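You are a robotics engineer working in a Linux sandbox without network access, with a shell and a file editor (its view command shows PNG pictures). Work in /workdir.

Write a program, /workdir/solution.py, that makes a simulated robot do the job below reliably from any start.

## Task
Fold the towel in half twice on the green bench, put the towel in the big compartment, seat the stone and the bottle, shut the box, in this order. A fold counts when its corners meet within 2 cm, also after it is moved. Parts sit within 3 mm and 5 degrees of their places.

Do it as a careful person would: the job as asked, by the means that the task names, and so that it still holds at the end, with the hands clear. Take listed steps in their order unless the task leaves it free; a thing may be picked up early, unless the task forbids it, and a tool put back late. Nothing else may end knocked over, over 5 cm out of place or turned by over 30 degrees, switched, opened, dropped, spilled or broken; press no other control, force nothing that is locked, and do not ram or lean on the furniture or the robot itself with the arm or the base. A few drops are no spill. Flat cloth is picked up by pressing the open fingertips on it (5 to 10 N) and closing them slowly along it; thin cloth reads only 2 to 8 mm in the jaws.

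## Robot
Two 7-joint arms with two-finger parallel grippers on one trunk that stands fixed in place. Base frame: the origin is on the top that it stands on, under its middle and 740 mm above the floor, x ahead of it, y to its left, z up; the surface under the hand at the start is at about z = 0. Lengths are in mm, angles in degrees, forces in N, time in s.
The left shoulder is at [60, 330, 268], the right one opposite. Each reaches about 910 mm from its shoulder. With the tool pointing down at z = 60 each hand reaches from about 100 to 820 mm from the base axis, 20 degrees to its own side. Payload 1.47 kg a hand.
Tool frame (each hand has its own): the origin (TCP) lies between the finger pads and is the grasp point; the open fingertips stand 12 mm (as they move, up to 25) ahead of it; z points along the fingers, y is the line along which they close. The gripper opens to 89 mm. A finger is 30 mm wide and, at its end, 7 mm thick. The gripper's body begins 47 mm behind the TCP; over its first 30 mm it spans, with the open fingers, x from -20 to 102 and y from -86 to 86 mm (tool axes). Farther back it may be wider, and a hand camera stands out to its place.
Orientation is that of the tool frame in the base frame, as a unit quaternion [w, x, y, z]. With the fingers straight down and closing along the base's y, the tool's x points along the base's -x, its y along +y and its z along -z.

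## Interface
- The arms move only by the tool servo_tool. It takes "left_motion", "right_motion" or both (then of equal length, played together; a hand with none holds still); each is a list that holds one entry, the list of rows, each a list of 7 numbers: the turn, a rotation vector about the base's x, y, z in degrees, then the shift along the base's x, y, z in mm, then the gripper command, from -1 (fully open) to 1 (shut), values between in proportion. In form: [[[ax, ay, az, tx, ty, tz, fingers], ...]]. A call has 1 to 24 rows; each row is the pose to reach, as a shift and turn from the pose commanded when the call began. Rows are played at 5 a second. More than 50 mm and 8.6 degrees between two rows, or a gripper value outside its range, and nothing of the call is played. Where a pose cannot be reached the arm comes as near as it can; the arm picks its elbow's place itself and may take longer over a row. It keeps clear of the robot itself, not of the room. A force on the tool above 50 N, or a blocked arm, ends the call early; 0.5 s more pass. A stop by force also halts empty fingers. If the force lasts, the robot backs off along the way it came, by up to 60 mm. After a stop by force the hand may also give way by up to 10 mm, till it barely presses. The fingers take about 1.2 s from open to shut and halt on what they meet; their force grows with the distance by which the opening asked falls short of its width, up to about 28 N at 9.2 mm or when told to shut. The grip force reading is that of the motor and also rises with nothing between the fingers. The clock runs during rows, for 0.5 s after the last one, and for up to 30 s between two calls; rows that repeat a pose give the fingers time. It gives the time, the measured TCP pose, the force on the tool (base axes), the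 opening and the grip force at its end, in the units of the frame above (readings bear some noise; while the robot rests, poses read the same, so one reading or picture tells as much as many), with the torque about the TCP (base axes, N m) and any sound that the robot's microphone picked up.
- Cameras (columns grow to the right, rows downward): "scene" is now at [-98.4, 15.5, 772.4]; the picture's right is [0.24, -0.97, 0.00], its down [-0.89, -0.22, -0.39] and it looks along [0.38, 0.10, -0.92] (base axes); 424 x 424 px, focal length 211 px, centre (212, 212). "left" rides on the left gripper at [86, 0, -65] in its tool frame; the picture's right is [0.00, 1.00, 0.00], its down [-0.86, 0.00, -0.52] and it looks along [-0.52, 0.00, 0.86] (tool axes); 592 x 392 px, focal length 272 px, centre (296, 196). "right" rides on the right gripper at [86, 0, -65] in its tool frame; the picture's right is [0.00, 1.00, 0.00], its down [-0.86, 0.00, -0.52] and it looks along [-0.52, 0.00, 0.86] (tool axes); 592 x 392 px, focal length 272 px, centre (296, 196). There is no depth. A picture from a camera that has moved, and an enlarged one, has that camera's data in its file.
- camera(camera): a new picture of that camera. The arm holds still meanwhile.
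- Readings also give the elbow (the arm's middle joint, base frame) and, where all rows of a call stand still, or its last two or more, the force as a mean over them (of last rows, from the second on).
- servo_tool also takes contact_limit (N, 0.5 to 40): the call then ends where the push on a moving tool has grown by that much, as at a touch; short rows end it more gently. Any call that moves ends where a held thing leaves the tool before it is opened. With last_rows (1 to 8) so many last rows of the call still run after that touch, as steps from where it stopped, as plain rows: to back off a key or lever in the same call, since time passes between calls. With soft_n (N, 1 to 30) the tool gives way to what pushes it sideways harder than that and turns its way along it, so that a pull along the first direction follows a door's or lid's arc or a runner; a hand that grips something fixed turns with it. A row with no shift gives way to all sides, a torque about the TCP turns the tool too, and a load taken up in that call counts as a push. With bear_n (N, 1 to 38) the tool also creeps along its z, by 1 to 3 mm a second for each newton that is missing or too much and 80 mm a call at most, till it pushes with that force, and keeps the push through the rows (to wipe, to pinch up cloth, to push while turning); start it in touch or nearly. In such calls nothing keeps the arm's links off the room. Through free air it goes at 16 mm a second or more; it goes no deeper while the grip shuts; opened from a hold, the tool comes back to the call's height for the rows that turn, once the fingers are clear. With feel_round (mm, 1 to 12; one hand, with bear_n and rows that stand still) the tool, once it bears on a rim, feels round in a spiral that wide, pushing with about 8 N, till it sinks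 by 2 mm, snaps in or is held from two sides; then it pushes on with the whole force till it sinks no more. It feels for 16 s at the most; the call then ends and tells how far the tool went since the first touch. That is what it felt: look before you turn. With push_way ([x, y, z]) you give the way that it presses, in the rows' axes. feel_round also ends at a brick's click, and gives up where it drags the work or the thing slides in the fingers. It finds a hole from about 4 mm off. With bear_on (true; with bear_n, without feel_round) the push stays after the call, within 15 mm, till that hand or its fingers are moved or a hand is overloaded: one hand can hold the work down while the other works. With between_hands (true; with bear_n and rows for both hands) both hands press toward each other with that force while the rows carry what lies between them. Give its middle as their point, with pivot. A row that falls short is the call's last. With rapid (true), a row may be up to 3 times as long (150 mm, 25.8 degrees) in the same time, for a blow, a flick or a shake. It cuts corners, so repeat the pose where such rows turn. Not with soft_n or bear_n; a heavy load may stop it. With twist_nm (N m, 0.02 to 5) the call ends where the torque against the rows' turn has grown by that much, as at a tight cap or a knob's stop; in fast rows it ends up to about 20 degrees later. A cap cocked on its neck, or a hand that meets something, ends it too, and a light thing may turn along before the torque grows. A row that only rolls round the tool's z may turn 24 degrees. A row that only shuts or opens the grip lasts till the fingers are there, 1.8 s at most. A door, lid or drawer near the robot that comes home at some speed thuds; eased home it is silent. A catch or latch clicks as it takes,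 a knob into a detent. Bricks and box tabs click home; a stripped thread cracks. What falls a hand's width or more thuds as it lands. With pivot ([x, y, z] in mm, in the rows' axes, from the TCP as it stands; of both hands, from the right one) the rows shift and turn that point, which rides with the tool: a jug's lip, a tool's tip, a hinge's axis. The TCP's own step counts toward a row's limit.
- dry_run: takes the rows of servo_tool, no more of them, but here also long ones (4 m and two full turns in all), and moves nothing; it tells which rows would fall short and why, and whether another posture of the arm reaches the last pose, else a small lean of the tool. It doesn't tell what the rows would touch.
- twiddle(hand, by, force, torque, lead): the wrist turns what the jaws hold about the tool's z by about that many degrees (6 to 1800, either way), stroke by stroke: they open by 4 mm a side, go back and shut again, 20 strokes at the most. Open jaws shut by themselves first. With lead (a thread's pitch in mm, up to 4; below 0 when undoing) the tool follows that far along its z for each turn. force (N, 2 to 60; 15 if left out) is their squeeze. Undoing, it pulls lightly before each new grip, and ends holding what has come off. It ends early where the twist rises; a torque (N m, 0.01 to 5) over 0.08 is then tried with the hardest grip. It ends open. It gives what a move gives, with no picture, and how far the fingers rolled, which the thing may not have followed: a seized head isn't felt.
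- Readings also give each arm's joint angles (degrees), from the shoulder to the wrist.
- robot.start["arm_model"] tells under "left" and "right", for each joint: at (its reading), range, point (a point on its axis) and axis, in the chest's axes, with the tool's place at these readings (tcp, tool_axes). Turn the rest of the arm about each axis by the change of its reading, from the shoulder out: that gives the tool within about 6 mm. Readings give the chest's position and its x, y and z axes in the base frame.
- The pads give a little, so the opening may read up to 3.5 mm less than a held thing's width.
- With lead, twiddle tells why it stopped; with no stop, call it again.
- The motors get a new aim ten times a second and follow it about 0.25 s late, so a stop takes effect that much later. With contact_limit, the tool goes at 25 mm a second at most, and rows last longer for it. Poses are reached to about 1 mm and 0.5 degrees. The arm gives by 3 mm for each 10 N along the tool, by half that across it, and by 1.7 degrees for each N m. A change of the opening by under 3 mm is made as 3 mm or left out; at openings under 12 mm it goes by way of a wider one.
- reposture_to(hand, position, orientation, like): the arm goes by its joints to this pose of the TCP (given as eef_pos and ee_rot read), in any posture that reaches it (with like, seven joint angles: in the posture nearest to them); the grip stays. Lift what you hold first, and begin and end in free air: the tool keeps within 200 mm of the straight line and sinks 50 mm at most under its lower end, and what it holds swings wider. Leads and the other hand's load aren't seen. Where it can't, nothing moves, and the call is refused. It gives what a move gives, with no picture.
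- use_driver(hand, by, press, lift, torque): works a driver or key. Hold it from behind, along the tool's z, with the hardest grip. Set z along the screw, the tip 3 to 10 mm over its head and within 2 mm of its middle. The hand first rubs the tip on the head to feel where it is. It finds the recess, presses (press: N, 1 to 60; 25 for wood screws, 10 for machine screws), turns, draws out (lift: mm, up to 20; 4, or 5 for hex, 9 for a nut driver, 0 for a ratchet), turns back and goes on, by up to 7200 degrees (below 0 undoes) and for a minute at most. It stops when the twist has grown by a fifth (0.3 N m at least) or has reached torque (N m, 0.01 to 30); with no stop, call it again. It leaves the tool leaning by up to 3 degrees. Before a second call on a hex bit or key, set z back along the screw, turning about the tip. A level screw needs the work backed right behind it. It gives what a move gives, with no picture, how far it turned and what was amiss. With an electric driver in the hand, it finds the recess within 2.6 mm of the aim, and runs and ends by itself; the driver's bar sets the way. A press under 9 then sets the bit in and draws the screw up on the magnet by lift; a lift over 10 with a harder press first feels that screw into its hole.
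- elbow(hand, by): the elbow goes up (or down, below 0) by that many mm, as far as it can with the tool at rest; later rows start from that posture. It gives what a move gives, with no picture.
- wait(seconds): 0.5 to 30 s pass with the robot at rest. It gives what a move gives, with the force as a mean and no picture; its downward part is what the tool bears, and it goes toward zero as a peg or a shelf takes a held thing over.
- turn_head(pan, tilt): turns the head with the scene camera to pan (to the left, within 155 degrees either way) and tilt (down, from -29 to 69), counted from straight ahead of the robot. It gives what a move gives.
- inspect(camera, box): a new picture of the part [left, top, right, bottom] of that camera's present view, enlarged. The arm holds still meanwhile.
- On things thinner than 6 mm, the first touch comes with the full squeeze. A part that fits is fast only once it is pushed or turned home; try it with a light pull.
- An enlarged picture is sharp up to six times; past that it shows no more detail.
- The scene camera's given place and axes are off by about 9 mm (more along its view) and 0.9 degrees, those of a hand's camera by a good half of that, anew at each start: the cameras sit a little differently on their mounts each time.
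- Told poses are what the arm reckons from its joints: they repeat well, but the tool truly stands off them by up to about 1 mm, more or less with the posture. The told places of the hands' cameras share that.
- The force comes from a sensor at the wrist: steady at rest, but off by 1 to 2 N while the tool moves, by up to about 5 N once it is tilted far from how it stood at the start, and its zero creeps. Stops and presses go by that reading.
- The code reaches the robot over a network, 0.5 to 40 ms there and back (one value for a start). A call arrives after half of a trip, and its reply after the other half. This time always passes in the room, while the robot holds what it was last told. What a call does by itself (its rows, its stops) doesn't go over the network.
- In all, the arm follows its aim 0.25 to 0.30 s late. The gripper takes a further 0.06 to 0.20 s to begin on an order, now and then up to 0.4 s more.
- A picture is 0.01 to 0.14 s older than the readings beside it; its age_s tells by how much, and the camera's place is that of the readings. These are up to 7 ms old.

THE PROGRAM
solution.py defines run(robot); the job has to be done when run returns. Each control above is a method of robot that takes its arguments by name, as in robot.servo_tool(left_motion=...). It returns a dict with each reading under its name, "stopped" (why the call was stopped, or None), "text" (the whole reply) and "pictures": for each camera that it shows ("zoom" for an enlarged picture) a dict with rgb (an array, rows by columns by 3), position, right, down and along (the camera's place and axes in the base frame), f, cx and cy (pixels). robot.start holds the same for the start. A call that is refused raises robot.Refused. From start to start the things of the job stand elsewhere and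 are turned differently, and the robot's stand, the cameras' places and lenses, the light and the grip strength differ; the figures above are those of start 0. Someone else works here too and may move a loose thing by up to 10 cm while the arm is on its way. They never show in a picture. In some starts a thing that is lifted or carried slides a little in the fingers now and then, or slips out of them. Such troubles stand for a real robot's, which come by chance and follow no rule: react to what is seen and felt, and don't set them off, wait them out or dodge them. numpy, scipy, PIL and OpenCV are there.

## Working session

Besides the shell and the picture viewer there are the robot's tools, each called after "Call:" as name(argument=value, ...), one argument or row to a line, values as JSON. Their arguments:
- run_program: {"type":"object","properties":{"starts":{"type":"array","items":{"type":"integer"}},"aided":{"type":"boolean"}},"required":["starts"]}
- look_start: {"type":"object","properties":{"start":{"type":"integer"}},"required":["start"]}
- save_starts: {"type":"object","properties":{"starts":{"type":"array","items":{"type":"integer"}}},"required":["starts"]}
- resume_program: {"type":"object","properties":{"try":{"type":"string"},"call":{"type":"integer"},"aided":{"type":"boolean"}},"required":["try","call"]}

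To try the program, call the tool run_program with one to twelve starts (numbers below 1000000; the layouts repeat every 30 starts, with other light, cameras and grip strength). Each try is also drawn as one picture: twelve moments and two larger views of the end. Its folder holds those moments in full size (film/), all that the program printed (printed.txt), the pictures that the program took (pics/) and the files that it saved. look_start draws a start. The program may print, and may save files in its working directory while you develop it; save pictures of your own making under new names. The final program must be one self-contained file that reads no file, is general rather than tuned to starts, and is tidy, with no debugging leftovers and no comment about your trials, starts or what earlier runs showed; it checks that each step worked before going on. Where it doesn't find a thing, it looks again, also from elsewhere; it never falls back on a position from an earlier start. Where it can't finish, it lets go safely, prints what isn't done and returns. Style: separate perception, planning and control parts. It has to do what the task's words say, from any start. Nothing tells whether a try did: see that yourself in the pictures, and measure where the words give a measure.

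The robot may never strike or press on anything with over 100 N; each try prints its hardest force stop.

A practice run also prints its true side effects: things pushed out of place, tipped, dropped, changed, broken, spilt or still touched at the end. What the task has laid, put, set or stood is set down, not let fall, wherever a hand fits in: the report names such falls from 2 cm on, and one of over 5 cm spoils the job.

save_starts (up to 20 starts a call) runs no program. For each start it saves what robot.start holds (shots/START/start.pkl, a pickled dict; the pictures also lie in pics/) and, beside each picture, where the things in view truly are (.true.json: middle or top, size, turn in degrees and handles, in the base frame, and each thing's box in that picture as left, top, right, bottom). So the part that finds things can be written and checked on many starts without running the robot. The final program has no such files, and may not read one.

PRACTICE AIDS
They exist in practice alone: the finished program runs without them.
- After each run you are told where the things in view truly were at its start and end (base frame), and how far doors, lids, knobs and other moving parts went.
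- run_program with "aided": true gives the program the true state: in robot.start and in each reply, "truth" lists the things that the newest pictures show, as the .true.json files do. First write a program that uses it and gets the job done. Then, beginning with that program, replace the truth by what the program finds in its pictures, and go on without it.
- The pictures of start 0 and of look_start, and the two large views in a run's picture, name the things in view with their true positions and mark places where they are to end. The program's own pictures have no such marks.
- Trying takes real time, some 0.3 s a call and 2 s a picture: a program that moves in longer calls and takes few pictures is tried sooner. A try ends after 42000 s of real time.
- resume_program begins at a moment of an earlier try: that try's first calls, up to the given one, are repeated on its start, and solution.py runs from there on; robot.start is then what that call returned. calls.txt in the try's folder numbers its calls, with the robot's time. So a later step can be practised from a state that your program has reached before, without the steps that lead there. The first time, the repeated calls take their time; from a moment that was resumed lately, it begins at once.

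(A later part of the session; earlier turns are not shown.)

View /workdir/runs/114_start19/strip.png

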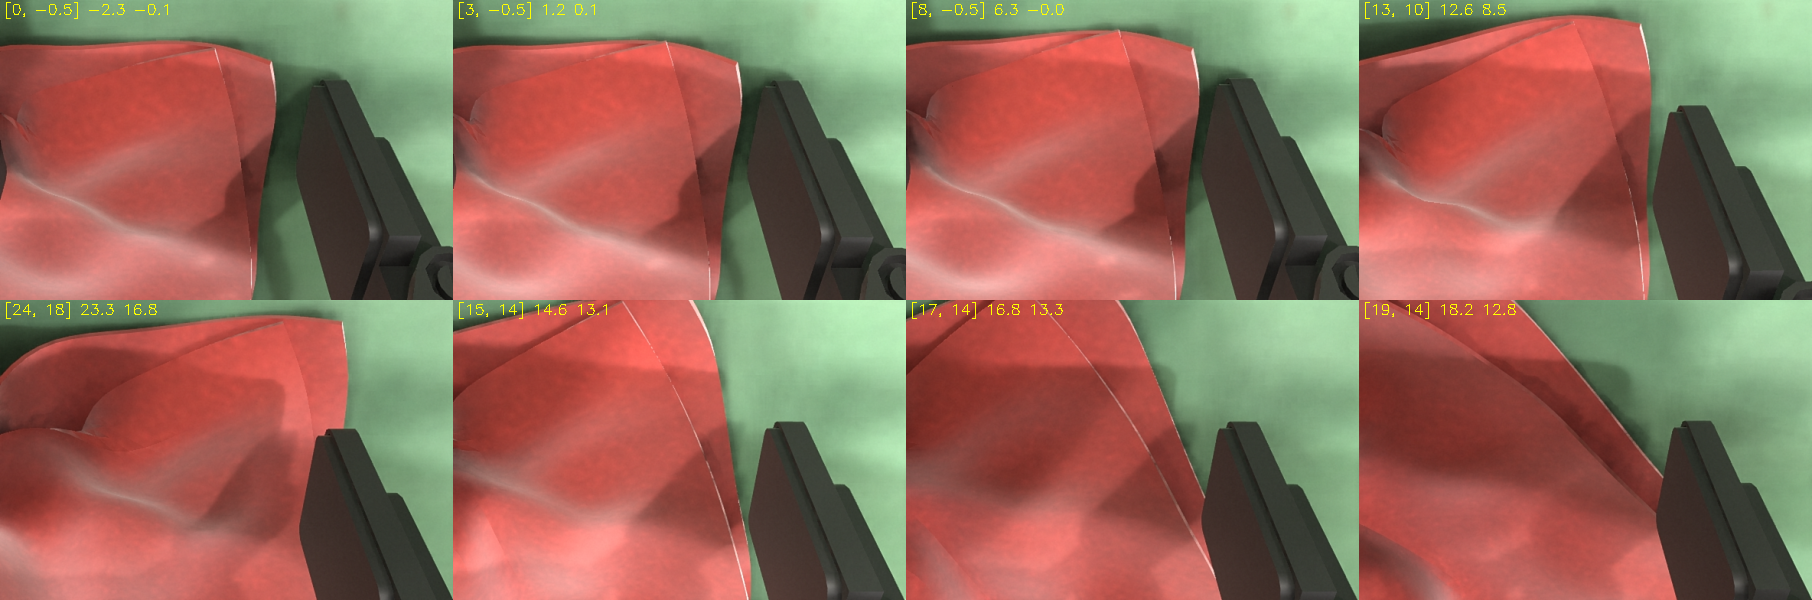

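```bash
cd /workdir && cat src/a_head.py | sed -n 1,200p; cat src/f_route.py; python3 - <<'E'
import pickle,glob,numpy as np
np.set_printoptions(precision=2,suppress=True)
for s in range(20):
    fs=sorted(glob.glob(f'runs/*_start{s}/s[0-9]*.pkl'))
    if fs:
        d=pickle.load(open(fs[-1],'rb')); p,n=d['wall']; b=d['bench']
        print(s, 'wall x at y=0: %.0f'%(p@n/n[0]), n, 'bench',b['centre'].round(), round(b['yaw']), {k:v['point'][:2].round().astype(int).tolist() for k,v in d['things'].items() if k in('box','lid')})
E
```

```text
"""Fold the towel twice, pack the cleaning kit and shut its box.

Lengths are in mm and angles in degrees, in the robot's base frame, unless a name says otherwise.
The file has four parts: perception (pictures to poses), planning (poses to motions),
control (motions to robot calls) and the job, which ties them together step by step.
"""
import contextlib
import copy
import itertools
import re
from dataclasses import dataclass, field, replace
from functools import cached_property

import cv2
import numpy as np
from scipy import ndimage
from scipy.optimize import least_squares
from scipy.spatial.transform import Rotation

HANDS = ("left", "right")
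UP = np.array([0.0, 0.0, 1.0])
FULL_OPENING = 89.0


class Trouble(Exception):
    """A step did not work out; the caller may look again and retry."""


# ======================================================================================
# Geometry shared by all parts
# ======================================================================================

def other(hand):
    return HANDS[hand == "left"]


def unit(vector):
    vector = np.asarray(vector, float)
    return vector / np.maximum(np.linalg.norm(vector, axis=-1, keepdims=True), 1e-9)


def norm(vector):
    return np.linalg.norm(vector, axis=-1)


def heading(vector):
    vector = np.asarray(vector, float)
    return np.degrees(np.arctan2(vector[..., 1], vector[..., 0]))


def direction(angle):
    angle = np.radians(angle)
    return np.stack([np.cos(angle), np.sin(angle)], -1)


def left_of(vector):
    vector = np.asarray(vector, float)
    return np.stack([-vector[..., 1], vector[..., 0]], -1)


def wrap(angle, period=360.0):
    return (angle + period / 2) % period - period / 2


def at_height(xy, z):
    xy = np.asarray(xy, float)[..., :2]
    return np.concatenate([xy, np.broadcast_to(z, xy.shape[:-1])[..., None]], -1)


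def placed(frames, along, across=0.0, turned=0.0):
    """The frames that lie ahead of and to the left of the given ones. A frame on the bench is (x, y, facing)."""
    ahead = direction(frames[..., 2])
    return np.concatenate([frames[..., :2] + along * ahead + across * left_of(ahead), frames[..., 2:3] + turned], -1)


def moved(frame, origin, goals):
    """Where a frame gets to if it goes along with one that moves from `origin` to `goals`."""
    return placed(goals, *Rect(origin[:2], origin[2], (0, 0)).inward(frame), frame[2] - origin[2])


def turn(axis, angle):
    """Rotation matrices about the axis 0, 1 or 2, for one angle or an array of angles."""
    angle = np.radians(angle)
    i, j = (axis + 1) % 3, (axis + 2) % 3
    matrix = np.zeros(np.shape(angle) + (3, 3))
    matrix[..., axis, axis] = 1.0
    matrix[..., i, i] = matrix[..., j, j] = np.cos(angle)
    matrix[..., j, i] = np.sin(angle)
    matrix[..., i, j] = -matrix[..., j, i]
    return matrix


def turn_vector(matrix):
    return Rotation.from_matrix(matrix).as_rotvec(degrees=True)


def turn_matrix(vector):
    return Rotation.from_rotvec(vector, degrees=True).as_matrix()


FINGERS_DOWN = np.diag([-1.0, 1.0, -1.0])


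def tool_axes(yaw, pitch=0.0, roll=0.0):
    """Fingers down with the camera on the side opposite to `yaw`; a positive pitch leans the wrist that way too."""
    return turn(2, yaw) @ turn(0, roll) @ turn(1, pitch) @ FINGERS_DOWN


def tip_length(opening):
    """How far the fingertips stand ahead of the tool's origin; the fingers swing on links of 55 mm."""
    return np.sqrt(55.0 ** 2 - (opening / 2 - 9.0) ** 2) - 30.0


@dataclass
class Pose:
    point: np.ndarray
    axes: np.ndarray

    def shifted(self, shift):
        return Pose(self.point + shift, self.axes)

    def at(self, z):
        return Pose(at_height(self.point, z), self.axes)

    def outward(self, local):
        return self.point + np.asarray(local, float) @ self.axes.T

    def inward(self, points):
        return (np.asarray(points, float) - self.point) @ self.axes

    def then(self, local):
        return Pose(self.point + (self.axes @ local.point[..., None])[..., 0], self.axes @ local.axes)

    def __getitem__(self, index):
        return Pose(self.point[index], self.axes[index])

    def inverse(self):
        return Pose(-self.point @ self.axes, self.axes.T)


@dataclass
class Rect:
    """An upright prism on the bench: a rectangle with its first side along `yaw`, grown all round by `rim`."""
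    centre: np.ndarray
    yaw: float
    size: tuple
    height: float = 0.0
    rim: float = 0.0

    def outward(self, local):
        local = np.asarray(local, float)
        along = direction(self.yaw)
        return self.centre + local[..., :1] * along + local[..., 1:2] * left_of(along)

    def inward(self, points):
        along = direction(self.yaw)
        return (np.asarray(points, float)[..., :2] - self.centre) @ np.stack([along, left_of(along)], 1)

    def corners(self):
        return self.outward(np.array([[1, 1], [-1, 1], [-1, -1], [1, -1]]) * (np.array(self.size) / 2 + self.rim))

    def lattice(self, spacing):
        steps = [np.linspace(-side / 2, side / 2, int(side / spacing) + 2) for side in self.size]
        return self.outward(np.stack(np.meshgrid(*steps), -1).reshape(-1, 2))

    def distance(self, points):
        """Signed distance from the outline, negative inside."""
        along, across = np.moveaxis(np.abs(self.inward(points)) - np.array(self.size) / 2, -1, 0)
        return np.sqrt(along.clip(0) ** 2 + across.clip(0) ** 2) + np.maximum(along, across).clip(max=0) - self.rim


def disc(centre, radius, height=0.0):
    return Rect(np.asarray(centre, float)[:2], 0.0, (0.0, 0.0), height, radius)


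def bounding_rect(points, height=0.0):
    centre, size, yaw = cv2.minAreaRect(np.asarray(points, np.float32)[:, :2].copy())
    if size[0] < size[1]:
        size, yaw = size[::-1], yaw + 90
    return Rect(np.array(centre), yaw, size, height)


def cuboid(length, width, low, high):
    return np.array(list(itertools.product((-length / 2, length / 2), (-width / 2, width / 2), (low, high))))


def drum(radius, low, high):
    return np.concatenate([at_height(radius * direction(np.arange(0, 360, 15)), z) for z in (low, high)])


# ======================================================================================
# The things of the job and the fixed parts of the robot
# ======================================================================================

BOTTLE_BODY, BOTTLE_CAP = drum(13.9, 0, 30.5), drum(6.9, 35, 44.3)
HULLS = {"box": cuboid(202, 264, 0, 62), "shut box": cuboid(202, 264, 0, 67), "lid": cuboid(202, 264, 6, 11),
         "stone": cuboid(75, 25, 0, 25), "bottle": np.r_[BOTTLE_BODY, BOTTLE_CAP]}
KNOB = drum(15, 11, 39)
BOX_WALL, BOX_FLOOR, INSERT_TOP = 7.0, 6.0, 20.0
COMPARTMENT = Rect(np.array([0.0, -31.0]), 0.0, (188.0, 188.0))


@dataclass
class Room:
    """What the arms have to keep clear of: walls as (point, inward normal), named prisms, refused (hand, joints)."""
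    bench: Rect
    walls: list
    prisms: dict
    refused: list = field(default_factory=list)

    def without(self, *names):
        return replace(self, prisms={name: prism for name, prism in self.prisms.items() if name not in names})

    def with_open_box(self):
        """The same room with the four walls of the box in place of its whole body."""
        if "box" not in self.prisms:
            return self
        box = self.prisms["box"]
        length, width = box.size
        sides = [((end * (length - BOX_WALL) / 2, 0), (BOX_WALL, width)) for end in (-1, 1)]
        sides += [((0, end * (width - BOX_WALL) / 2), (length, BOX_WALL)) for end in (-1, 1)]
        walls = {index: Rect(box.outward(middle), box.yaw, size, box.height) for index, (middle, size) in enumerate(sides)}
        return replace(self, prisms={**self.without("box").prisms, **walls})

    def clearance(self, points):
        """How far points on the bench lie from its edge and from all that stands on it."""
        return np.min([-self.bench.distance(points)] + [prism.distance(points) for prism in [*self.prisms.values(), *FEET]], 0)


def posture_gap(hand, joints, room, other_joints, opening=FULL_OPENING, load=None):
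    """Least distance of a travelling arm from everything; `load` has points of a held thing, in tool axes."""
    tool = arm_chain(hand, joints)[2]
    prisms = [*room.prisms.values(), *FEET, disc((0, 0), 2000.0, HULLS["box"][:, 2].max())]
    gaps = [room_gap(hand, joints, room.walls), things_gap(tool, gripper_points(opening), prisms),
            arms_gap({hand: joints, other(hand): other_joints})]
    if load is not None:
        walls = [Rect(point - 500 * normal, heading(normal), (1000, 4000), 2000.0) for point, normal in room.walls]
        gaps.append(things_gap(tool, load, prisms + walls + [disc((-30, 0), 50, 500)]))
        points = tool.point[..., None, :] + load[::2] @ np.swapaxes(tool.axes, -1, -2)
        for arm, posture, last in ((hand, joints, 3), (other(hand), other_joints, 6)):
            distances = norm(points[..., None, :] - arm_spheres(arm, posture)[..., None, SPHERE_JOINTS <= last, :])
            gaps.append((distances - SPHERE_RADII[SPHERE_JOINTS <= last]).min((-1, -2)))
    return np.min(gaps, axis=0)


def posture_margin(hand, joints, room, opening=FULL_OPENING):
    """How far a posture is from those that the robot cannot or will not take beside the resting other arm."""
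    spheres = arm_spheres(hand, joints)[..., WRIST_SPHERES, :]
    margins = [3 * (joint_slack(joints) - 3), reach_slack(joints), room_gap(hand, joints, room.walls) - 13,
               things_gap(arm_chain(hand, joints)[2], gripper_points(opening), FEET[2:4]) - 21,
               arms_gap({hand: joints, other(hand): resting_posture(other(hand))}) - 32, 3 * (joints[..., 5] - 6)]
    for prism in [*room.prisms.values(), disc((0, 0), 2000.0)]:
        gaps = np.maximum(prism.distance(spheres), spheres[..., 2] - prism.height) - SPHERE_RADII[WRIST_SPHERES]
        margins.append(3 * gaps.min(-1))
    margins += [3 * (np.abs(joints - posture).max(-1) - 12) for arm, posture in room.refused if arm == hand]
    return np.nan_to_num(np.min(margins, axis=0), nan=-99.0)


def tucked_posture(hand, swing, radius, height, wrist):
    point = at_height(SHOULDER[hand][:2] + radius * direction(swing), height)
    joints = upright_posture(hand, Pose(point, tool_axes(swing + 180)))
    joints[[0, 6]] = swing, wrist
    return joints


def leg_is_plain(hand, postures):
    """Whether the tool stays so near its straight line that the arm takes this leg as it is."""
    points = arm_chain(hand, postures)[2].point
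    line = points[-1] - points[0]
    along = ((points - points[0]) @ line / max(line @ line, 1.0)).clip(0, 1)[:, None]
    sag = min(points[0, 2], points[-1, 2]) - points[:, 2].min()
    return norm(points - points[0] - along * line).max() < 160.0 and sag < 35.0


def find_route(hand, start, goal, gap_of, room):
    """Postures to pass on the way to `goal` so that `gap_of` stays wide, or None."""
    wanted = min(35.0, gap_of(start) - 3.0, gap_of(goal) - 3.0)
    routes = [[]]
    for parts in ([0.5], [0.0], [1.0], [0.0, 1.0], [0.25, 0.75], [0.0, 0.5, 1.0], [0.0, 0.33, 0.67, 1.0]):
        for radius, height in itertools.product((430, 340, 260, 210), (180, 300, 420)):
            between = [start + (goal - start) * part for part in parts]
            routes.append([tucked_posture(hand, joints[0], radius, height, joints[6]) for joints in between])
    routes = [[start, *route, goal] for route in routes]
    best, best_gap = None, min(8.0, wanted)
    for route in sorted(routes, key=lambda route: (np.abs(np.diff(route, axis=0)).max(1) + 35).sum()):
        legs = [np.linspace(a, b, int(np.abs(b - a)[:6].max() / 3 + abs(b[6] - a[6]) / 12) + 3)
                for a, b in zip(route, route[1:])]
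        gap = gap_of(np.concatenate(legs)).min()
        if gap > best_gap - 1e-6 and all(leg_is_plain(hand, leg) for leg in legs) and all(
                posture_margin(hand, posture, room) > 0 for posture in route[1:-1]):
            best, best_gap = route[1:], gap
            if gap >= wanted:
                break
    return best


def resting_posture(hand):
    side = 1 if hand == "left" else -1
    return tucked_posture(hand, side * 55.0, 320.0, 260.0, 0.0)
0 wall x at y=0: 633 [-1. -0.] bench [278. 107.] 90 {'box': [273, -138], 'lid': [298, 593]}
1 wall x at y=0: 642 [-1.    0.01] bench [ 287. -225.] 89 {'lid': [477, -593], 'box': [174, -587]}
2 wall x at y=0: -219 [ 1.   -0.01] bench [ 127. -190.] 89 {'lid': [50, -626], 'box': [321, 162]}
3 wall x at y=0: -183 [1.   0.08] bench [ 186. -203.] 94 {'lid': [169, -621], 'box': [260, 82]}
4 wall x at y=0: -195 [1.   0.05] bench [ 165. -149.] 93 {'box': [297, 155], 'lid': [256, -597]}
5 wall x at y=0: -196 [0.99 0.11] bench [148.  37.] 96 {'lid': [242, -370], 'box': [296, 385]}
6 wall x at y=0: -176 [1.   0.09] bench [ 197. -201.] 95 {'box': [203, 95], 'lid': [314, -609]}
7 wall x at y=0: 653 [-1.    0.07] bench [308. 100.] 86 {'lid': [513, 551], 'box': [302, -247]}
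8 wall x at y=0: -191 [1.   0.09] bench [ 177. -181.] 95 {'lid': [292, -610], 'box': [184, 120]}
9 wall x at y=0: -212 [0.99 0.1 ] bench [ 157. -166.] 96 {'box': [265, 94], 'lid': [242, -577]}
10 wall x at y=0: -184 [ 1.   -0.05] bench [ 161. -166.] 87 {'box': [249, 143], 'lid': [93, -567]}
11 wall x at y=0: 633 [-1.    0.03] bench [ 274. -223.] 88 {'box': [260, -557], 'lid': [503, -438]}
12 wall x at y=0: -179 [ 1.   -0.06] bench [ 160. -169.] 87 {'lid': [151, -562], 'box': [321, 186]}
15 wall x at y=0: -218 [0.99 0.11] bench [ 153. -169.] 96 {'box': [220, 125], 'lid': [158, -568]}
17 wall x at y=0: 651 [-1.    0.06] bench [301.  80.] 87 {'box': [259, -143], 'lid': [393, -352]}
19 wall x at y=0: 663 [-1.   -0.06] bench [ 319. -168.] 93 {'lid': [257, 200], 'box': [256, -575]}
```

```bash
cd /workdir && cat src/b_view.py | sed -n 1,110p; cat > dev/air0.py <<'E'
from lib import *
np.set_printoptions(precision=0,suppress=True,linewidth=200)
def level_axes(az, el, roll=0.): return tool_axes(az + 180, 90 + el) @ turn(2, roll)
print(level_axes(-90,0).round(2))
room=Room(Rect(np.array([300.,0]),90,(1190,690)),[(np.array([605.,0]),np.array([-1.,0])),(np.array([-150.,0]),np.array([1.,0]))],{})
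for x,y,z in [(330,-150,600),(330,-150,560),(360,-150,580),(330,-100,580),(330,-200,600),(300,-120,600),(380,-200,580)]:
    qh=upright_posture('right',Pose(np.array([x,y,z],float),tool_axes(200)))
    print((x,y,z),qh,reach_slack(qh),room_gap('right',qh,room.walls))
    for az in (-60,-75,-90):
      row=[]
      for d,zz,el in [(280,330,31),(120,300,0),(30,300,0),(120,180,0),(0,180,0),(0,300,40),(0,250,25)]:
        ax=level_axes(az,el); p=np.r_[np.array([x,y])-d*direction(az),zz]; q=upright_posture('left',Pose(p,ax))
        sp=arm_spheres('left',q); low=(sp[:,2]-SPHERE_RADII)[9:].min()
        row.append(f"{q[3:]} s{joint_slack(q):.0f} r{room_gap('left',q,room.walls):.0f} l{low:.0f}")
      print('  ',az,' | '.join(row))
E
cd dev && python3 air0.py
```

```text
# ======================================================================================
# Perception: cameras and colours
# ======================================================================================

class View:
    """One picture with its camera. `mount` corrects the told camera pose: a shift and a turn in its own axes."""

    def __init__(self, picture, mount, bench_tint=None):
        self.rgb = np.asarray(picture["rgb"], np.float32)
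        self.linear = self.rgb ** 2 / 255
        self.greenness = self.linear[..., 1] - self.linear[..., 0]
        self.focal = float(picture["f"])
        self.middle = np.array([picture["cx"], picture["cy"]], float) - 0.5
        axes = np.array([picture["right"], picture["down"], picture["along"]], float).T
        self.told = Pose(np.array(picture["position"], float), Rotation.from_matrix(axes).as_matrix())
        self.pose = self.told.then(Pose(mount[:3], turn_matrix(mount[3:])))
        logs = np.log(cv2.GaussianBlur(self.rgb, (0, 0), 0.6) + 4.0)
        colours = np.stack([logs[..., 0] - logs[..., 1], logs[..., 1] - logs[..., 2], logs.mean(-1)], -1)
        self.bench_tint = self._bench_tint(colours, bench_tint)
        self.colours = colours - self.bench_tint

    @staticmethod
    def _bench_tint(colours, earlier):
        green = (colours[..., 0] < -0.15) & (colours[..., 1] > 0.08) & (colours[..., 1] < 0.45) & (colours[..., 2] > 3.5)
        if green.mean() > 0.03:
            return np.median(colours[green], axis=0)
        return np.array([-0.28, 0.27, 4.6], np.float32) if earlier is None else earlier

    def mounted(self, mount):
        view = copy.copy(self)
        view.pose = self.told.then(Pose(mount[:3], turn_matrix(mount[3:])))
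        return view

    def project(self, points):
        local = self.pose.inward(points)
        depth = np.where(local[..., 2:] > 1.0, local[..., 2:], 1e-3)
        return self.middle + self.focal * local[..., :2] / depth

    def rays(self, pixels):
        flat = (np.asarray(pixels, float) - self.middle) / self.focal
        return unit(np.concatenate([flat, np.ones(flat.shape[:-1] + (1,))], -1) @ self.pose.axes.T)

    def on_plane(self, pixels, z):
        rays = self.rays(pixels)
        return self.pose.point + rays * (z - self.pose.point[2]) / np.minimum(rays[..., 2:], -1e-3)

    def holds(self, pixels, border=1.0):
        size = np.array(self.rgb.shape[1::-1]) - 1
        return ((pixels >= border) & (pixels <= size - border)).all(-1)

    def sample(self, image, pixels, outside=0.0):
        pixels = np.clip(pixels, -1e4, 1e4).astype(np.float32)
        sheet = pixels.reshape(-1, pixels.shape[-2], 2)
        values = cv2.remap(np.asarray(image, np.float32), sheet, None, cv2.INTER_LINEAR,
                           borderMode=cv2.BORDER_CONSTANT, borderValue=(outside,) * 3)
        return values.reshape(pixels.shape[:-1] + np.shape(image)[2:])

    def pixel_size(self, point):
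        return self.pose.inward(point)[..., 2] / self.focal

    def material(self, name):
        """Mask of a material, told by its colour against that of the bench top."""
        red, yellow, light = np.moveaxis(self.colours, -1, 0)
        if name == "bench":
            return (red < 0.14) & (np.abs(yellow) < 0.2)
        if name == "towel":
            return (red > 0.42) & (yellow < -0.04 + 0.1 * (red - 0.9).clip(0)) & (light > -1.7)
        if name == "wood":
            return (red > 0.3) & (red < 0.62) & (yellow > -0.02) & (light > -1.0)
        if name == "stone":
            return (red > 0.58) & (yellow > 0.09) & (light > -1.2)
        if name == "dark":
            return (light < -0.75) & (red > 0.1) & (red < 0.7)
        if name == "finger":
            return ndimage.binary_opening((red > 0.1) & (red < 0.45) & (light < -0.3), iterations=3)
        if name == "grey":
            return (red > 0.14) & (red < 0.42) & (yellow < -0.1)
        return (red > 0.14) & (red < 0.44) & (yellow < 0.03) & (light > -0.1)


class Grid:
    """Square cells on a level plane, for looking at the bench from straight above."""

    def __init__(self, centre, half_size, cell):
        self.cell = cell
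        self.origin = np.asarray(centre, float)[:2] - half_size
        counts = np.ceil(2 * np.broadcast_to(half_size, 2) / cell).astype(int) + 1
        self.points = self.place(np.stack(np.meshgrid(np.arange(counts[0]), np.arange(counts[1])), -1))

    def place(self, cells):
        return self.origin + np.asarray(cells, float) * self.cell

    def cells(self, points):
        return (np.asarray(points, float)[..., :2] - self.origin) / self.cell

    def show(self, view, image, z, outside=0.0):
        return view.sample(image, view.project(at_height(self.points, z)), outside)

    def read(self, image, points, outside=0.0):
        cells = self.cells(points)
        return ndimage.map_coordinates(np.asarray(image, float), [cells[..., 1], cells[..., 0]], order=1, cval=outside)
[[-0. -1. -0.]
 [-0.  0. -1.]
 [ 1.  0. -0.]]
(330, -150, 600) [ 34.  -2.   0.  51.   0. 131.  14.] 15.900190671731586 124.4914892076124
   -60 [nan nan nan nan] s-90 r-99 lnan | [ 166.  178.   40. -178.] s-3 r54 l236 | [ 150.  179.   45. -179.] s-4 r105 l236 | [ 171.  178.   74. -180.] s-5 r92 l116 | [ 148.  179.   68. -180.] s-5 r107 l116 | [ 144.  179.  118. -180.] s-5 r107 l99 | [ 149.  179.  102. -180.] s-5 r107 l104
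   -75 [ 187. -106.  117.  155.] s-6 r-20 l161 | [ 165. -139.   51.  151.] s16 r47 l236 | [ 149. -149.   51.  159.] s16 r112 l236 | [ 167. -142.   77.  170.] s5 r95 l116 | [ 146. -155.   70.  171.] s4 r112 l116 | [ 142. -160.  117.  174.] s1 r112 l99 | [ 146. -157.  102.  174.] s1 r113 l104
   -90 [159. -91. 123. 157.] s18 r118 l161 | [ 155. -111.   72.  141.] s26 r96 l236 | [ 145. -124.   63.  146.] s29 r118 l236 | [ 154. -113.   82.  163.] s12 r132 l116 | [ 140. -131.   74.  162.] s13 r117 l116 | [ 137. -141.  118.  167.] s8 r117 l99 | [ 140. -136.  103.  167.] s8 r118 l104
(330, -150, 560) [ 34. -11.   0.  71.   0. 121.  14.] 52.733366191670584 113.53186116772505
   -60 [nan nan nan nan] s-90 r-99 lnan | [ 166.  178.   40. -178.] s-3 r54 l236 | [ 150.  179.   45. -179.] s-4 r105 l236 | [ 171.  178.   74. -180.] s-5 r92 l116 | [ 148.  179.   68. -180.] s-5 r107 l116 | [ 144.  179.  118. -180.] s-5 r107 l99 | [ 149.  179.  102. -180.] s-5 r107 l104
   -75 [ 187. -106.  117.  155.] s-6 r-20 l161 | [ 165. -139.   51.  151.] s16 r47 l236 | [ 149. -149.   51.  159.] s16 r112 l236 | [ 167. -142.   77.  170.] s5 r95 l116 | [ 146. -155.   70.  171.] s4 r112 l116 | [ 142. -160.  117.  174.] s1 r112 l99 | [ 146. -157.  102.  174.] s1 r113 l104
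   -90 [159. -91. 123. 157.] s18 r118 l161 | [ 155. -111.   72.  141.] s26 r96 l236 | [ 145. -124.   63.  146.] s29 r118 l236 | [ 154. -113.   82.  163.] s12 r132 l116 | [ 140. -131.   74.  162.] s13 r117 l116 | [ 137. -141.  118.  167.] s8 r117 l99 | [ 140. -136.  103.  167.] s8 r118 l104
(360, -150, 580) [ 31.  -2.   0.  56.   0. 126.  11.] 23.554589140791805 126.70273345148604
   -60 [nan nan nan nan] s-90 r-99 lnan | [ 163. -174.   42.  176.] s-1 r58 l236 | [ 147. -176.   46.  177.] s-2 r109 l236 | [ 168. -175.   74.  179.] s-4 r105 l116 | [ 145. -176.   67.  179.] s-4 r109 l116 | [ 141. -177.  116.  179.] s-4 r109 l99 | [ 146. -177.  100.  179.] s-4 r109 l104
   -75 [ 180. -106.  117.  159.] s1 r13 l161 | [ 161. -134.   55.  150.] s20 r66 l236 | [ 146. -145.   52.  157.] s18 r114 l236 | [ 162. -138.   77.  169.] s6 r116 l116 | [ 142. -151.   69.  169.] s6 r114 l116 | [ 139. -157.  116.  172.] s3 r114 l99 | [ 143. -154.  101.  172.] s3 r115 l104
   -90 [154. -93. 122. 156.] s19 r139 l161 | [ 150. -109.   74.  141.] s31 r112 l236 | [ 140. -120.   65.  145.] s30 r121 l236 | [ 149. -111.   82.  161.] s14 r134 l116 | [ 136. -128.   74.  160.] s15 r119 l116 | [ 132. -140.  117.  165.] s10 r119 l99 | [ 135. -134.  102.  165.] s10 r121 l104
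(330, -100, 580) [ 40.  -1.   0.  54.   0. 126.  20.] 21.39996661876939 119.33434494201151
   -60 [nan nan nan nan] s-90 r-99 lnan | [nan nan nan nan] s-90 r-99 lnan | [ 158. -175.   44.  176.] s-1 r80 l236 | [ 179. -173.   74.  178.] s-3 r48 l116 | [ 156. -176.   71.  179.] s-4 r109 l116 | [ 153. -177.  122.  179.] s-4 r109 l99 | [ 157. -176.  106.  179.] s-4 r109 l104
   -75 [ 175.   94. -123.   32.] s-28 r-13 l88 | [ 172. -127.   55.  142.] s9 r3 l236 | [ 157. -142.   53.  155.] s20 r85 l236 | [ 172. -130.   80.  169.] s6 r61 l116 | [ 154. -149.   73.  170.] s5 r116 l116 | [ 150. -153.  122.  174.] s1 r116 l99 | [ 154. -150.  106.  174.] s1 r117 l104
   -90 [157. -81. 126. 157.] s18 r133 l161 | [ 159. -102.   79.  139.] s22 r74 l236 | [ 151. -117.   68.  144.] s30 r112 l236 | [ 157. -104.   86.  163.] s12 r129 l116 | [ 147. -125.   78.  163.] s12 r122 l116 | [ 143. -134.  122.  168.] s7 r122 l99 | [ 146. -129.  106.  168.] s7 r124 l104
(330, -200, 600) [ 26.  -7.   0.  57.   0. 131.   6.] 25.34683991243356 118.28126676701416
   -60 [ 196.  167.   79. -169.] s-15 r-25 l161 | [ 158.  172.   44. -174.] s1 r84 l236 | [ 141.  174.   46. -176.] s-1 r105 l236 | [ 163.  173.   73. -178.] s-3 r104 l116 | [ 139.  175.   65. -178.] s-3 r105 l116 | [ 135.  176.  113. -178.] s-3 r105 l99 | [ 140.  175.   98. -179.] s-4 r105 l104
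   -75 [ 186. -128.  109.  160.] s-5 r-6 l161 | [ 157. -148.   50.  158.] s17 r82 l236 | [ 141. -155.   49.  163.] s12 r109 l236 | [ 160. -151.   75.  172.] s3 r115 l116 | [ 138. -160.   66.  171.] s4 r109 l116 | [ 134. -165.  113.  174.] s1 r109 l99 | [ 138. -162.   98.  174.] s1 r110 l104
   -90 [ 160. -102.  119.  158.] s17 r115 l161 | [ 150. -118.   67.  144.] s31 r114 l236 | [ 137. -129.   60.  148.] s27 r114 l236 | [ 149. -122.   79.  163.] s12 r125 l116 | [ 133. -136.   70.  162.] s13 r114 l116 | [ 129. -147.  114.  166.] s9 r113 l99 | [ 132. -142.   99.  166.] s9 r114 l104
(300, -120, 600) [ 41.  -3.   0.  52.   0. 131.  21.] 18.10267822305874 118.78224656723151
   -60 [nan nan nan nan] s-90 r-99 lnan | [nan nan nan nan] s-90 r-99 lnan | [ 157.  175.   44. -177.] s-2 r85 l236 | [ 179.  174.   74. -178.] s-3 r50 l116 | [ 156.  176.   71. -179.] s-4 r106 l116 | [ 152.  177.  122. -179.] s-4 r106 l99 | [ 157.  177.  106. -179.] s-4 r106 l104
   -75 [ 181.   89. -131.   44.] s-36 r-51 l91 | [ 173. -137.   47.  147.] s8 r6 l236 | [ 157. -150.   49.  160.] s15 r84 l236 | [ 175. -141.   78.  171.] s4 r53 l116 | [ 154. -156.   72.  172.] s3 r112 l116 | [ 151. -159.  121.  176.] s-1 r112 l99 | [ 155. -157.  106.  176.] s-1 r113 l104
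   -90 [163. -82. 126. 158.] s17 r99 l161 | [ 163. -108.   74.  139.] s18 r58 l236 | [ 153. -123.   64.  146.] s28 r108 l236 | [ 161. -110.   84.  164.] s11 r109 l116 | [ 149. -131.   76.  165.] s10 r118 l116 | [ 145. -139.  121.  170.] s5 r117 l99 | [ 148. -134.  106.  170.] s5 r119 l104
(380, -200, 580) [ 22.  -3.   0.  57.   0. 126.   2.] 25.518340146995246 122.19366693460125
   -60 [ 190. -175.   91.  177.] s-9 r-1 l161 | [ 154. -177.   45.  178.] s-3 r93 l236 | [ 136. -178.   45.  178.] s-3 r108 l236 | [ 158. -177.   72.  179.] s-4 r109 l116 | [ 133. -178.   63.  179.] s-4 r108 l116 | [ 130. -179.  110.  179.] s-4 r108 l99 | [ 135. -178.   95.  179.] s-4 r108 l104
   -75 [ 176. -122.  112.  162.] s5 r41 l161 | [ 152. -140.   54.  154.] s21 r107 l236 | [ 135. -148.   50.  158.] s17 r112 l236 | [ 153. -144.   74.  169.] s6 r119 l116 | [ 131. -153.   65.  168.] s7 r112 l116 | [ 128. -160.  111.  171.] s4 r112 l99 | [ 132. -157.   96.  171.] s4 r113 l104
   -90 [ 151. -103.  118.  155.] s20 r143 l161 | [ 142. -114.   70.  142.] s33 r124 l236 | [ 130. -123.   62.  145.] s30 r118 l236 | [ 141. -117.   79.  160.] s15 r128 l116 | [ 126. -130.   70.  158.] s17 r117 l116 | [ 122. -144.  112.  162.] s13 r116 l99 | [ 125. -138.   98.  162.] s13 r118 l104
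```

```bash
cd /workdir && python3 - <<'E'
import re
p='src/e_arm.py'; s=open(p).read()
s=s.replace("""    forearm = outward = unit(flange * [1, 1, 0])
""","""    forearm = unit(flange * [1, 1, 0])
    outward = forearm + 2 * UP * (ahead[..., 2:] > -0.6)
""")
open(p,'w').write(s)
E
python3 dev/build.py; cat > dev/air0.py <<'E'
from lib import *
np.set_printoptions(precision=0,suppress=True,linewidth=200)
def level_axes(az, el, roll=0.): return tool_axes(az + 180, 90 + el) @ turn(2, roll)
room=Room(Rect(np.array([300.,0]),90,(1190,690)),[(np.array([605.,0]),np.array([-1.,0])),(np.array([-150.,0]),np.array([1.,0]))],{})
for x,y,z in [(380,-260,590),(360,-330,590)]:
    qh=upright_posture('right',Pose(np.array([x,y,z],float),tool_axes(200)))
    print((x,y,z),qh,reach_slack(qh),room_gap('right',qh,room.walls))
    a0=heading(np.array([x,y])-SHOULDER['left'][:2])
    for az in (a0+20,a0,a0-20):
      row=[]
      for d,zz,el in [(280,330,15),(280,180,0),(30,300,0),(0,180,0),(0,300,40),(0,250,25),(0,400,-30),(0,400,-45)]:
        ax=level_axes(az,el); p=np.r_[np.array([x,y])-d*direction(az),zz]; q=upright_posture('left',Pose(p,ax))
        sp=arm_spheres('left',q); low=(sp[:,2]-SPHERE_RADII)[9:].min()
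        row.append(f"{q[3:]} s{joint_slack(q):.0f} r{room_gap('left',q,room.walls):.0f} l{low:.0f}")
      print('  ',round(az),' | '.join(row))
E
cd dev && python3 air0.py
```

```text
(380, -260, 590) [ 12.  -4.   0.  56.   0. 128.  -8.] 23.90425802613421 122.19408497357313
   -42 [ 152.  -60. -101.    6.] s-6 r-28 l145 | [151. -65. -95. -10.] s0 r-9 l55 | [119. -39. -67.  18.] s28 r101 l173 | [107. -34. -73.  11.] s22 r100 l55 | [ 77. -21. -99.  15.] s-4 r104 l34 | [ 91. -26. -92.  12.] s3 r103 l28 | [104.  61.  21. -70.] s77 r106 l379 | [ 95.  29.  36. -41.] s86 r105 l377
   -62 [ 171.   -0. -109.   -0.] s-14 r61 l149 | [ 165.   -0. -119.   -0.] s-24 r52 l60 | [128.  -0. -66.   0.] s29 r107 l180 | [114.   0. -75.  -0.] s20 r107 l60 | [ 83.  -0. -99.   0.] s-4 r107 l39 | [ 98.  -0. -93.   0.] s2 r107 l33 | [113.   0.   1.  -0.] s68 r107 l379 | [100.   0.  27.  -0.] s81 r107 l377
   -82 [ 152.   60. -101.   -6.] s-6 r136 l145 | [151.  65. -95.  10.] s0 r115 l55 | [119.  39. -67. -18.] s28 r115 l173 | [107.  34. -73. -11.] s22 r113 l55 | [ 77.  21. -99. -15.] s-4 r110 l34 | [ 91.  26. -92. -12.] s3 r112 l28 | [104. -61.  21.  70.] s77 r107 l379 | [ 95. -29.  36.  41.] s86 r108 l377
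(360, -330, 590) [  0. -10.   0.  62.   0. 128. -20.] 34.613646868013234 112.72035531733115
   -46 [143. -53. -98.  10.] s-3 r-57 l144 | [142. -58. -92.  -3.] s3 r-36 l58 | [105. -40. -61.  22.] s34 r73 l172 | [ 92. -35. -66.  16.] s29 r70 l53 | [ 50. -20. -86.  20.] s9 r72 l33 | [ 73. -26. -83.  17.] s12 r65 l27 | [ 92.  56.  23. -65.] s89 r104 l379 | [ 80.  26.  39. -38.] s83 r104 l377
   -66 [ 161.    0. -103.   -0.] s-8 r105 l149 | [ 157.   -0. -108.   -0.] s-13 r99 l60 | [115.   0. -60.  -0.] s35 r105 l180 | [101.   0. -67.  -0.] s28 r105 l60 | [ 61.   0. -88.  -0.] s7 r105 l39 | [ 81.   0. -84.  -0.] s11 r105 l33 | [100.   0.   4.  -0.] s81 r105 l379 | [85. -0. 31.  0.] s88 r105 l377
   -86 [143.  53. -98. -10.] s-3 r127 l144 | [142.  58. -92.   3.] s3 r129 l58 | [105.  40. -61. -22.] s34 r112 l172 | [ 92.  35. -66. -16.] s29 r111 l53 | [ 50.  20. -86. -20.] s9 r108 l33 | [ 73.  26. -83. -17.] s12 r109 l27 | [ 92. -56.  23.  65.] s89 r106 l379 | [ 80. -26.  39.  38.] s83 r106 l377
```

```bash
cd /workdir && python3 - <<'E'
p='src/e_arm.py'; s=open(p).read()
s=s.replace("""    forearm = unit(flange * [1, 1, 0])
    outward = forearm + 2 * UP * (ahead[..., 2:] > -0.6)
""","""    forearm = outward = unit(flange * [1, 1, 0])
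""")
open(p,'w').write(s)
E
cat > dev/e31.py <<'E'
def level_axes(az, el, roll=0.): return tool_axes(az + 180, 90 + el) @ turn(2, roll)
def SG(hand): return 1 if hand == 'left' else -1
def hook(hand, z=585.): return np.array([360., 150. * SG(hand), z])
def AZ(taker): return -95. * SG(taker)
def spin(place, hand, by, settle=3):
    arms = place.arms; a = arms.aim[hand]; n = max(int(abs(by) / 7) + 1, 2); t = np.linspace(0, 1, n + 1)[1:]
    arms.play({hand: [Pose(a.point, turn(2, by * p) @ a.axes) for p in [*t, *[1] * settle]]}, lenient=True)
def hang_up(place, holder, wrist=0.):
    q = upright_posture(holder, Pose(hook(holder), tool_axes(180))); q[6] = wrist; place.arms.reposture(holder, q)
def watch(place, taker, z=260.):
    place.arms.open(taker); h = hook(other(taker)); q = upright_posture(taker, Pose(at_height(h[:2] - 280 * direction(AZ(taker)), z), level_axes(AZ(taker), 28)))
    place.go(taker, q)
def turntable(place, holder, taker, n, step, tag):
    out = []
    for k in range(n):
        if k: spin(place, holder, step)
        v = place.eyes.look(taker); out.append((v, place.arms.aim[holder], KK())); note('SPIN', tag, k, KK().tolist(), place.arms.pose(holder).point)
    place.eyes.look(holder); note('TOP', tag, KK().tolist())
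    return out
def take_lowest(place, holder, taker, shots):
    arms = place.arms; ws = []
    for v, pose, K in shots:
        tip = K[K[:, 2].argmin()]; line = tip + [0, 0, 25] + np.arange(-60, 61)[:, None] * v.pose.axes[:, 0]; ws.append(v.sample(v.material('towel'), v.project(line)).sum())
    k = int(np.argmin(ws[-4:])) + len(ws) - 4; note('widths', np.array(ws), k); spin(place, holder, 45. * (k - len(ws) + 1), 5)
    place.eyes.look(taker); K = KK(); tip = K[K[:, 2].argmin()]; el = float(np.clip((tip[2] - 160) / 3.6, 0, 38)); ax = level_axes(AZ(taker), el)
    goal = Pose(tip + [0, 0, 9] - (tip_length(1.) - 14) * ax[:, 2], ax); arms.grip({taker: 60.})
    arms.move({taker: goal.shifted(-70 * ax[:, 2])}, settle=1); place.eyes.look(taker); K = KK(); tip2 = K[K[:, 2].argmin()]; goal = goal.shifted(tip2 - tip)
    arms.move({taker: goal}, step=20., settle=1); place.eyes.look(taker); arms.grip({taker: 0.}, rows=8); arms.grip({taker: 0.}, rows=2); place.eyes.look(taker)
    K = KK(); note('TAKEN', el, arms.width(taker), arms.pose(taker).inward(K[K[:, 2].argmin()]))
    L = norm(arms.pose(holder).point - tip) - 25; ahead = at_height(direction(AZ(taker)), 0.)
    mid = np.array([380., 0., 480.]); R = L - 30
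    a, b = arms.aim[taker], arms.aim[holder]; P, Q = [], []
    for t in np.linspace(0, 1, 21)[1:]:
        axes = level_axes(AZ(taker), el + (-90 - el) * t); p = (1 - t) * a.outward([0, 0, 12]) + t * (mid - R / 2 * ahead)
        P.append(Pose(p - 12 * axes[:, 2], axes)); r = L - 30 * min(1, 4 * t)
        Q.append(Pose(p + r * (np.cos(t * np.pi / 2) * UP + np.sin(t * np.pi / 2) * ahead) + 24 * UP + (1 - t) * (b.point - tip) * [1, 1, 0], b.axes))
    arms.play({taker: P, holder: Q}, lenient=True); place.eyes.look('scene')
    arms.grip({holder: 80.}, rows=4); arms.shift(holder, 60 * UP + 40 * ahead); note('HANDED', arms.width(taker), arms.joints(taker), arms.joints(holder))
def run(robot):
    place = _S['place'] = Workplace(Spy(robot)); arms = place.arms
    try:
        place.survey(); packer = Packer(place); f = Folder(place, packer); T = place.find_towel()
        course, approach = f._choose([h for h in unfolding_holds(T, []) if not h.stroke.span]); f._take_hold(course, approach); f._glide(course.carry[1:2], 32.)
        holder = f.hands[0]; taker = other(holder); place.towel = None; keep(place)
        hang_up(place, holder, 155.); watch(place, taker); keep(place)
        shots = turntable(place, holder, taker, 8, 45., 'first'); take_lowest(place, holder, taker, shots)
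        holder, taker = taker, holder; hang_up(place, holder, 155.); watch(place, taker); keep(place); turntable(place, holder, taker, 8, 45., 'second'); print('done')
    except Exception: print(traceback.format_exc()[-300:])
E
python3 dev/build.py dev/tail.py dev/res.py dev/e31.py
```

```text
(no output)
```

Call:
run_program(
  starts=[1,3,6,19],
  aided=true,
)

```text
start 1: the program ran to its end; ended at 164 s after 86 calls; force stops 0; side effects: shop towel is still touched; picture: runs/115_start1/film.png
truly, at the start (base frame, mm): towel middle [238.0, -217.0, 16.0], its own corners [[220.0, -220.0, 1.0], [170.0, -253.0, 15.0], [188.0, -258.0, 22.0], [314.0, -128.0, 1.0]], 28% lying open; green bench top [283.0, -219.0, 0.0], turned -91.0 degrees; cleaning kit box middle [173.0, -586.0, 31.0], turned -38.0 degrees; oilstone middle [55.0, -127.0, 13.0], turned 38.0 degrees; kit box lid middle [391.0, 21.0, 20.0], turned 170.0 degrees
truly, at the end (base frame, mm): towel middle [355.0, 152.0, 401.0], its own corners [[431.0, 138.0, 283.0], [355.0, 208.0, 218.0], [262.0, 106.0, 382.0], [385.0, 106.0, 557.0]], 14% lying open; green bench top [283.0, -219.0, 0.0], turned -91.0 degrees; big compartment top [154.0, -611.0, 6.0], turned -38.0 degrees; cleaning kit box middle [173.0, -586.0, 31.0], turned -38.0 degrees; oilstone middle [55.0, -127.0, 13.0], turned 38.0 degrees; dropper bottle middle [93.0, -24.0, 23.0], turned -137.0 degrees; kit box lid middle [479.0, -596.0, 20.0], turned -175.0 degrees
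~^^^^^^^^^^
  File "solution.py", line 1905, in go
    arms.reposture(hand, posture)
    ~~~~~~~~~~~~~~^^^^^^^^^^^^^^^
  File "solution.py", line 1831, in reposture
    raise Trouble(f"a posture was refused: {refusal}")
<run_path>.Trouble: a posture was refused: it found no way there; nothing moved

start 3: the program ran to its end; ended at 149 s after 84 calls; force stops 0; side effects: shop towel is still touched; picture: runs/115_start3/film.png
truly, at the start (base frame, mm): towel middle [317.0, -187.0, 16.0], its own corners [[339.0, -185.0, 1.0], [356.0, -121.0, 7.0], [337.0, -122.0, 7.0], [261.0, -284.0, 1.0]], 29% lying open; green bench top [196.0, -212.0, 0.0], turned 95.0 degrees; big compartment top [252.0, 51.0, 6.0], turned -15.0 degrees; cleaning kit box middle [260.0, 81.0, 31.0], turned -15.0 degrees; oilstone middle [355.0, -324.0, 13.0], turned -89.0 degrees; dropper bottle middle [453.0, -502.0, 23.0], turned -139.0 degrees; kit box lid middle [170.0, -620.0, 20.0], turned -135.0 degrees
truly, at the end (base frame, mm): towel middle [366.0, 147.0, 403.0], its own corners [[290.0, 175.0, 286.0], [406.0, 110.0, 220.0], [417.0, 155.0, 378.0], [327.0, 194.0, 559.0]], 13% lying open; green bench top [196.0, -212.0, 0.0], turned 95.0 degrees; big compartment top [252.0, 51.0, 6.0], turned -15.0 degrees; cleaning kit box middle [260.0, 81.0, 31.0], turned -15.0 degrees; oilstone middle [453.0, -695.0, 13.0], turned -179.0 degrees; dropper bottle middle [453.0, -502.0, 23.0], turned -139.0 degrees; kit box lid middle [170.0, -620.0, 20.0], turned -135.0 degrees
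~^^^^^^^^^^
  File "solution.py", line 1905, in go
    arms.reposture(hand, posture)
    ~~~~~~~~~~~~~~^^^^^^^^^^^^^^^
  File "solution.py", line 1831, in reposture
    raise Trouble(f"a posture was refused: {refusal}")
<run_path>.Trouble: a posture was refused: it found no way there; nothing moved

start 6: the program ran to its end; ended at 107 s after 65 calls; force stops 0; side effects: shop towel is still touched; picture: runs/115_start6/film.png
truly, at the start (base frame, mm): towel middle [362.0, -228.0, 15.0], its own corners [[379.0, -208.0, 1.0], [401.0, -161.0, 12.0], [402.0, -211.0, 26.0], [313.0, -344.0, 1.0]], 28% lying open; green bench top [199.0, -209.0, 0.0], turned 96.0 degrees; big compartment top [193.0, 124.0, 6.0], turned -162.0 degrees; cleaning kit box middle [203.0, 95.0, 31.0], turned -162.0 degrees; oilstone middle [477.0, -340.0, 13.0], turned -31.0 degrees; dropper bottle middle [473.0, -469.0, 23.0], turned -20.0 degrees; kit box lid middle [307.0, -517.0, 20.0], turned 172.0 degrees
truly, at the end (base frame, mm): towel middle [361.0, -228.0, 14.0], its own corners [[379.0, -208.0, 1.0], [401.0, -161.0, 12.0], [394.0, -214.0, 29.0], [313.0, -344.0, 1.0]], 28% lying open; green bench top [199.0, -209.0, 0.0], turned 96.0 degrees; big compartment top [193.0, 124.0, 6.0], turned -162.0 degrees; cleaning kit box middle [203.0, 95.0, 31.0], turned -162.0 degrees; oilstone middle [477.0, -340.0, 13.0], turned -31.0 degrees; dropper bottle middle [473.0, -469.0, 23.0], turned -20.0 degrees; kit box lid middle [307.0, -517.0, 20.0], turned 172.0 degrees
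                   ~~~~~~~~^^^^^^^^^^^^^^^^^^^^^^^^
  File "solution.py", line 2333, in _glide
    return self._play([*glide([self.state, *states], step), *[states[-1]] * settle], **options)
                                                              ~~~~~~^^^^
IndexError: list index out of range

start 19: the program ran to its end; ended at 174 s after 96 calls; force stops 0; side effects: shop towel is still touched; picture: runs/115_start19/film.png
truly, at the start (base frame, mm): towel middle [291.0, -171.0, 14.0], its own corners [[273.0, -173.0, 1.0], [237.0, -217.0, 13.0], [243.0, -240.0, 10.0], [372.0, -79.0, 1.0]], 30% lying open; green bench top [314.0, -164.0, 0.0], turned -87.0 degrees; cleaning kit box middle [255.0, -574.0, 31.0], turned -89.0 degrees; oilstone middle [37.0, 219.0, 13.0], turned 171.0 degrees; dropper bottle middle [377.0, -21.0, 23.0], turned -50.0 degrees; kit box lid middle [258.0, 199.0, 20.0], turned 176.0 degrees
truly, at the end (base frame, mm): towel middle [363.0, -146.0, 402.0], its own corners [[311.0, -208.0, 287.0], [413.0, -175.0, 219.0], [393.0, -55.0, 381.0], [313.0, -142.0, 563.0]], 14% lying open; green bench top [314.0, -164.0, 0.0], turned -87.0 degrees; cleaning kit box middle [255.0, -574.0, 31.0], turned -89.0 degrees; oilstone middle [37.0, 219.0, 13.0], turned 171.0 degrees; dropper bottle middle [530.0, -520.0, 23.0], turned 32.0 degrees; kit box lid middle [258.0, 199.0, 20.0], turned 176.0 degrees
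~^^^^^^^^^^
  File "solution.py", line 1905, in go
    arms.reposture(hand, posture)
    ~~~~~~~~~~~~~~^^^^^^^^^^^^^^^
  File "solution.py", line 1831, in reposture
    raise Trouble(f"a posture was refused: {refusal}")
<run_path>.Trouble: a posture was refused: it found no way there; nothing moved
```

```bash
cd /workdir && tail -n 4 runs/115_start3/calls.txt | cut -c1-300; ls runs/115_start3/s*.pkl; cat > dev/e32.py <<'E'
def watch(place, taker, z=260.):
    place.arms.open(taker); h = hook(other(taker))
    for d, el, z in ((250, 28, 260), (210, 28, 260), (210, 15, 320), (170, 15, 320), (170, 0, 380), (120, 0, 380)):
        q = upright_posture(taker, Pose(at_height(h[:2] - d * direction(AZ(taker)), z), level_axes(AZ(taker), el)))
        try: place.arms.reposture(taker, q); print(taker, d, el, q, place.arms.joints(taker)); return
        except Trouble as e: print(d, el, q, str(e)[-40:])
def run(robot):
    try:
        place, _ = restore(robot, '115_start3/s082.pkl'); arms = place.arms; holder, taker = 'left', 'right'; arms.opening[holder] = 0.
        watch(place, taker); keep(place)
        shots = turntable(place, holder, taker, 8, 45., 'first'); take_lowest(place, holder, taker, shots)
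        holder, taker = taker, holder; hang_up(place, holder, 155.); watch(place, taker); keep(place); turntable(place, holder, taker, 8, 45., 'second'); print('done')
    except Exception: print(traceback.format_exc()[-300:])
E
python3 dev/build.py dev/tail.py dev/res.py dev/e31.py dev/e32.py
```

```text
80 140.6 s servo_tool
81 144.5 s reposture_to
82 146.3 s servo_tool
83 148.7 s reposture_to
runs/115_start3/s080.pkl
```

```bash
cd /workdir && sed -i 's/s082/s080/' dev/e32.py && python3 dev/build.py dev/tail.py dev/res.py dev/e31.py dev/e32.py
```

```text
(no output)
```

Call:
resume_program(
  try="115_start3",
  call=82,
  aided=true,
)

```text
start 3: the program ran to its end; ended at 239 s after 55 calls; force stops 0; side effects: shop towel is still touched; picture: runs/116_start3/film.png
truly, at the start (base frame, mm): towel middle [317.0, -187.0, 16.0], its own corners [[339.0, -185.0, 1.0], [356.0, -121.0, 7.0], [337.0, -122.0, 7.0], [261.0, -284.0, 1.0]], 29% lying open; green bench top [196.0, -212.0, 0.0], turned 95.0 degrees; big compartment top [252.0, 51.0, 6.0], turned -15.0 degrees; cleaning kit box middle [260.0, 81.0, 31.0], turned -15.0 degrees; oilstone middle [355.0, -324.0, 13.0], turned -89.0 degrees; dropper bottle middle [453.0, -502.0, 23.0], turned -139.0 degrees; kit box lid middle [170.0, -620.0, 20.0], turned -135.0 degrees
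truly, at the end (base frame, mm): towel middle [339.0, -161.0, 367.0], its own corners [[315.0, -105.0, 292.0], [360.0, -150.0, 582.0], [387.0, -155.0, 312.0], [319.0, -199.0, 170.0]], 15% lying open; green bench top [196.0, -212.0, 0.0], turned 95.0 degrees; big compartment top [252.0, 51.0, 6.0], turned -15.0 degrees; cleaning kit box middle [260.0, 81.0, 31.0], turned -15.0 degrees; oilstone middle [453.0, -695.0, 13.0], turned -179.0 degrees; dropper bottle middle [453.0, -502.0, 23.0], turned -139.0 degrees; kit box lid middle [170.0, -620.0, 20.0], turned -135.0 degrees
250 28 [  -4.    22.3   -0.   142.9   89.2  119.3 -163.1] ed: it found no way there; nothing moved
210 28 [   3.2   21.9    0.   143.5   95.9  117.5 -163.5] ed: it found no way there; nothing moved
right 210 15 [   2.5   -1.1    0.   148.1   96.3  103.9 -145.9] [  -5.9   -1.2    8.3  148.    96.2  103.9 -145.7]
250 28 [  4.   22.3   0.  142.9 -89.2 119.3 163.1] ed: it found no way there; nothing moved
210 28 [ -3.2  21.9  -0.  143.5 -95.9 117.5 163.5] ed: it found no way there; nothing moved
left 210 15 [ -2.5  -1.1  -0.  148.1 -96.3 103.9 145.9] [-17.1  -1.3  14.6 148.1 -96.  103.5 146. ]
done
```

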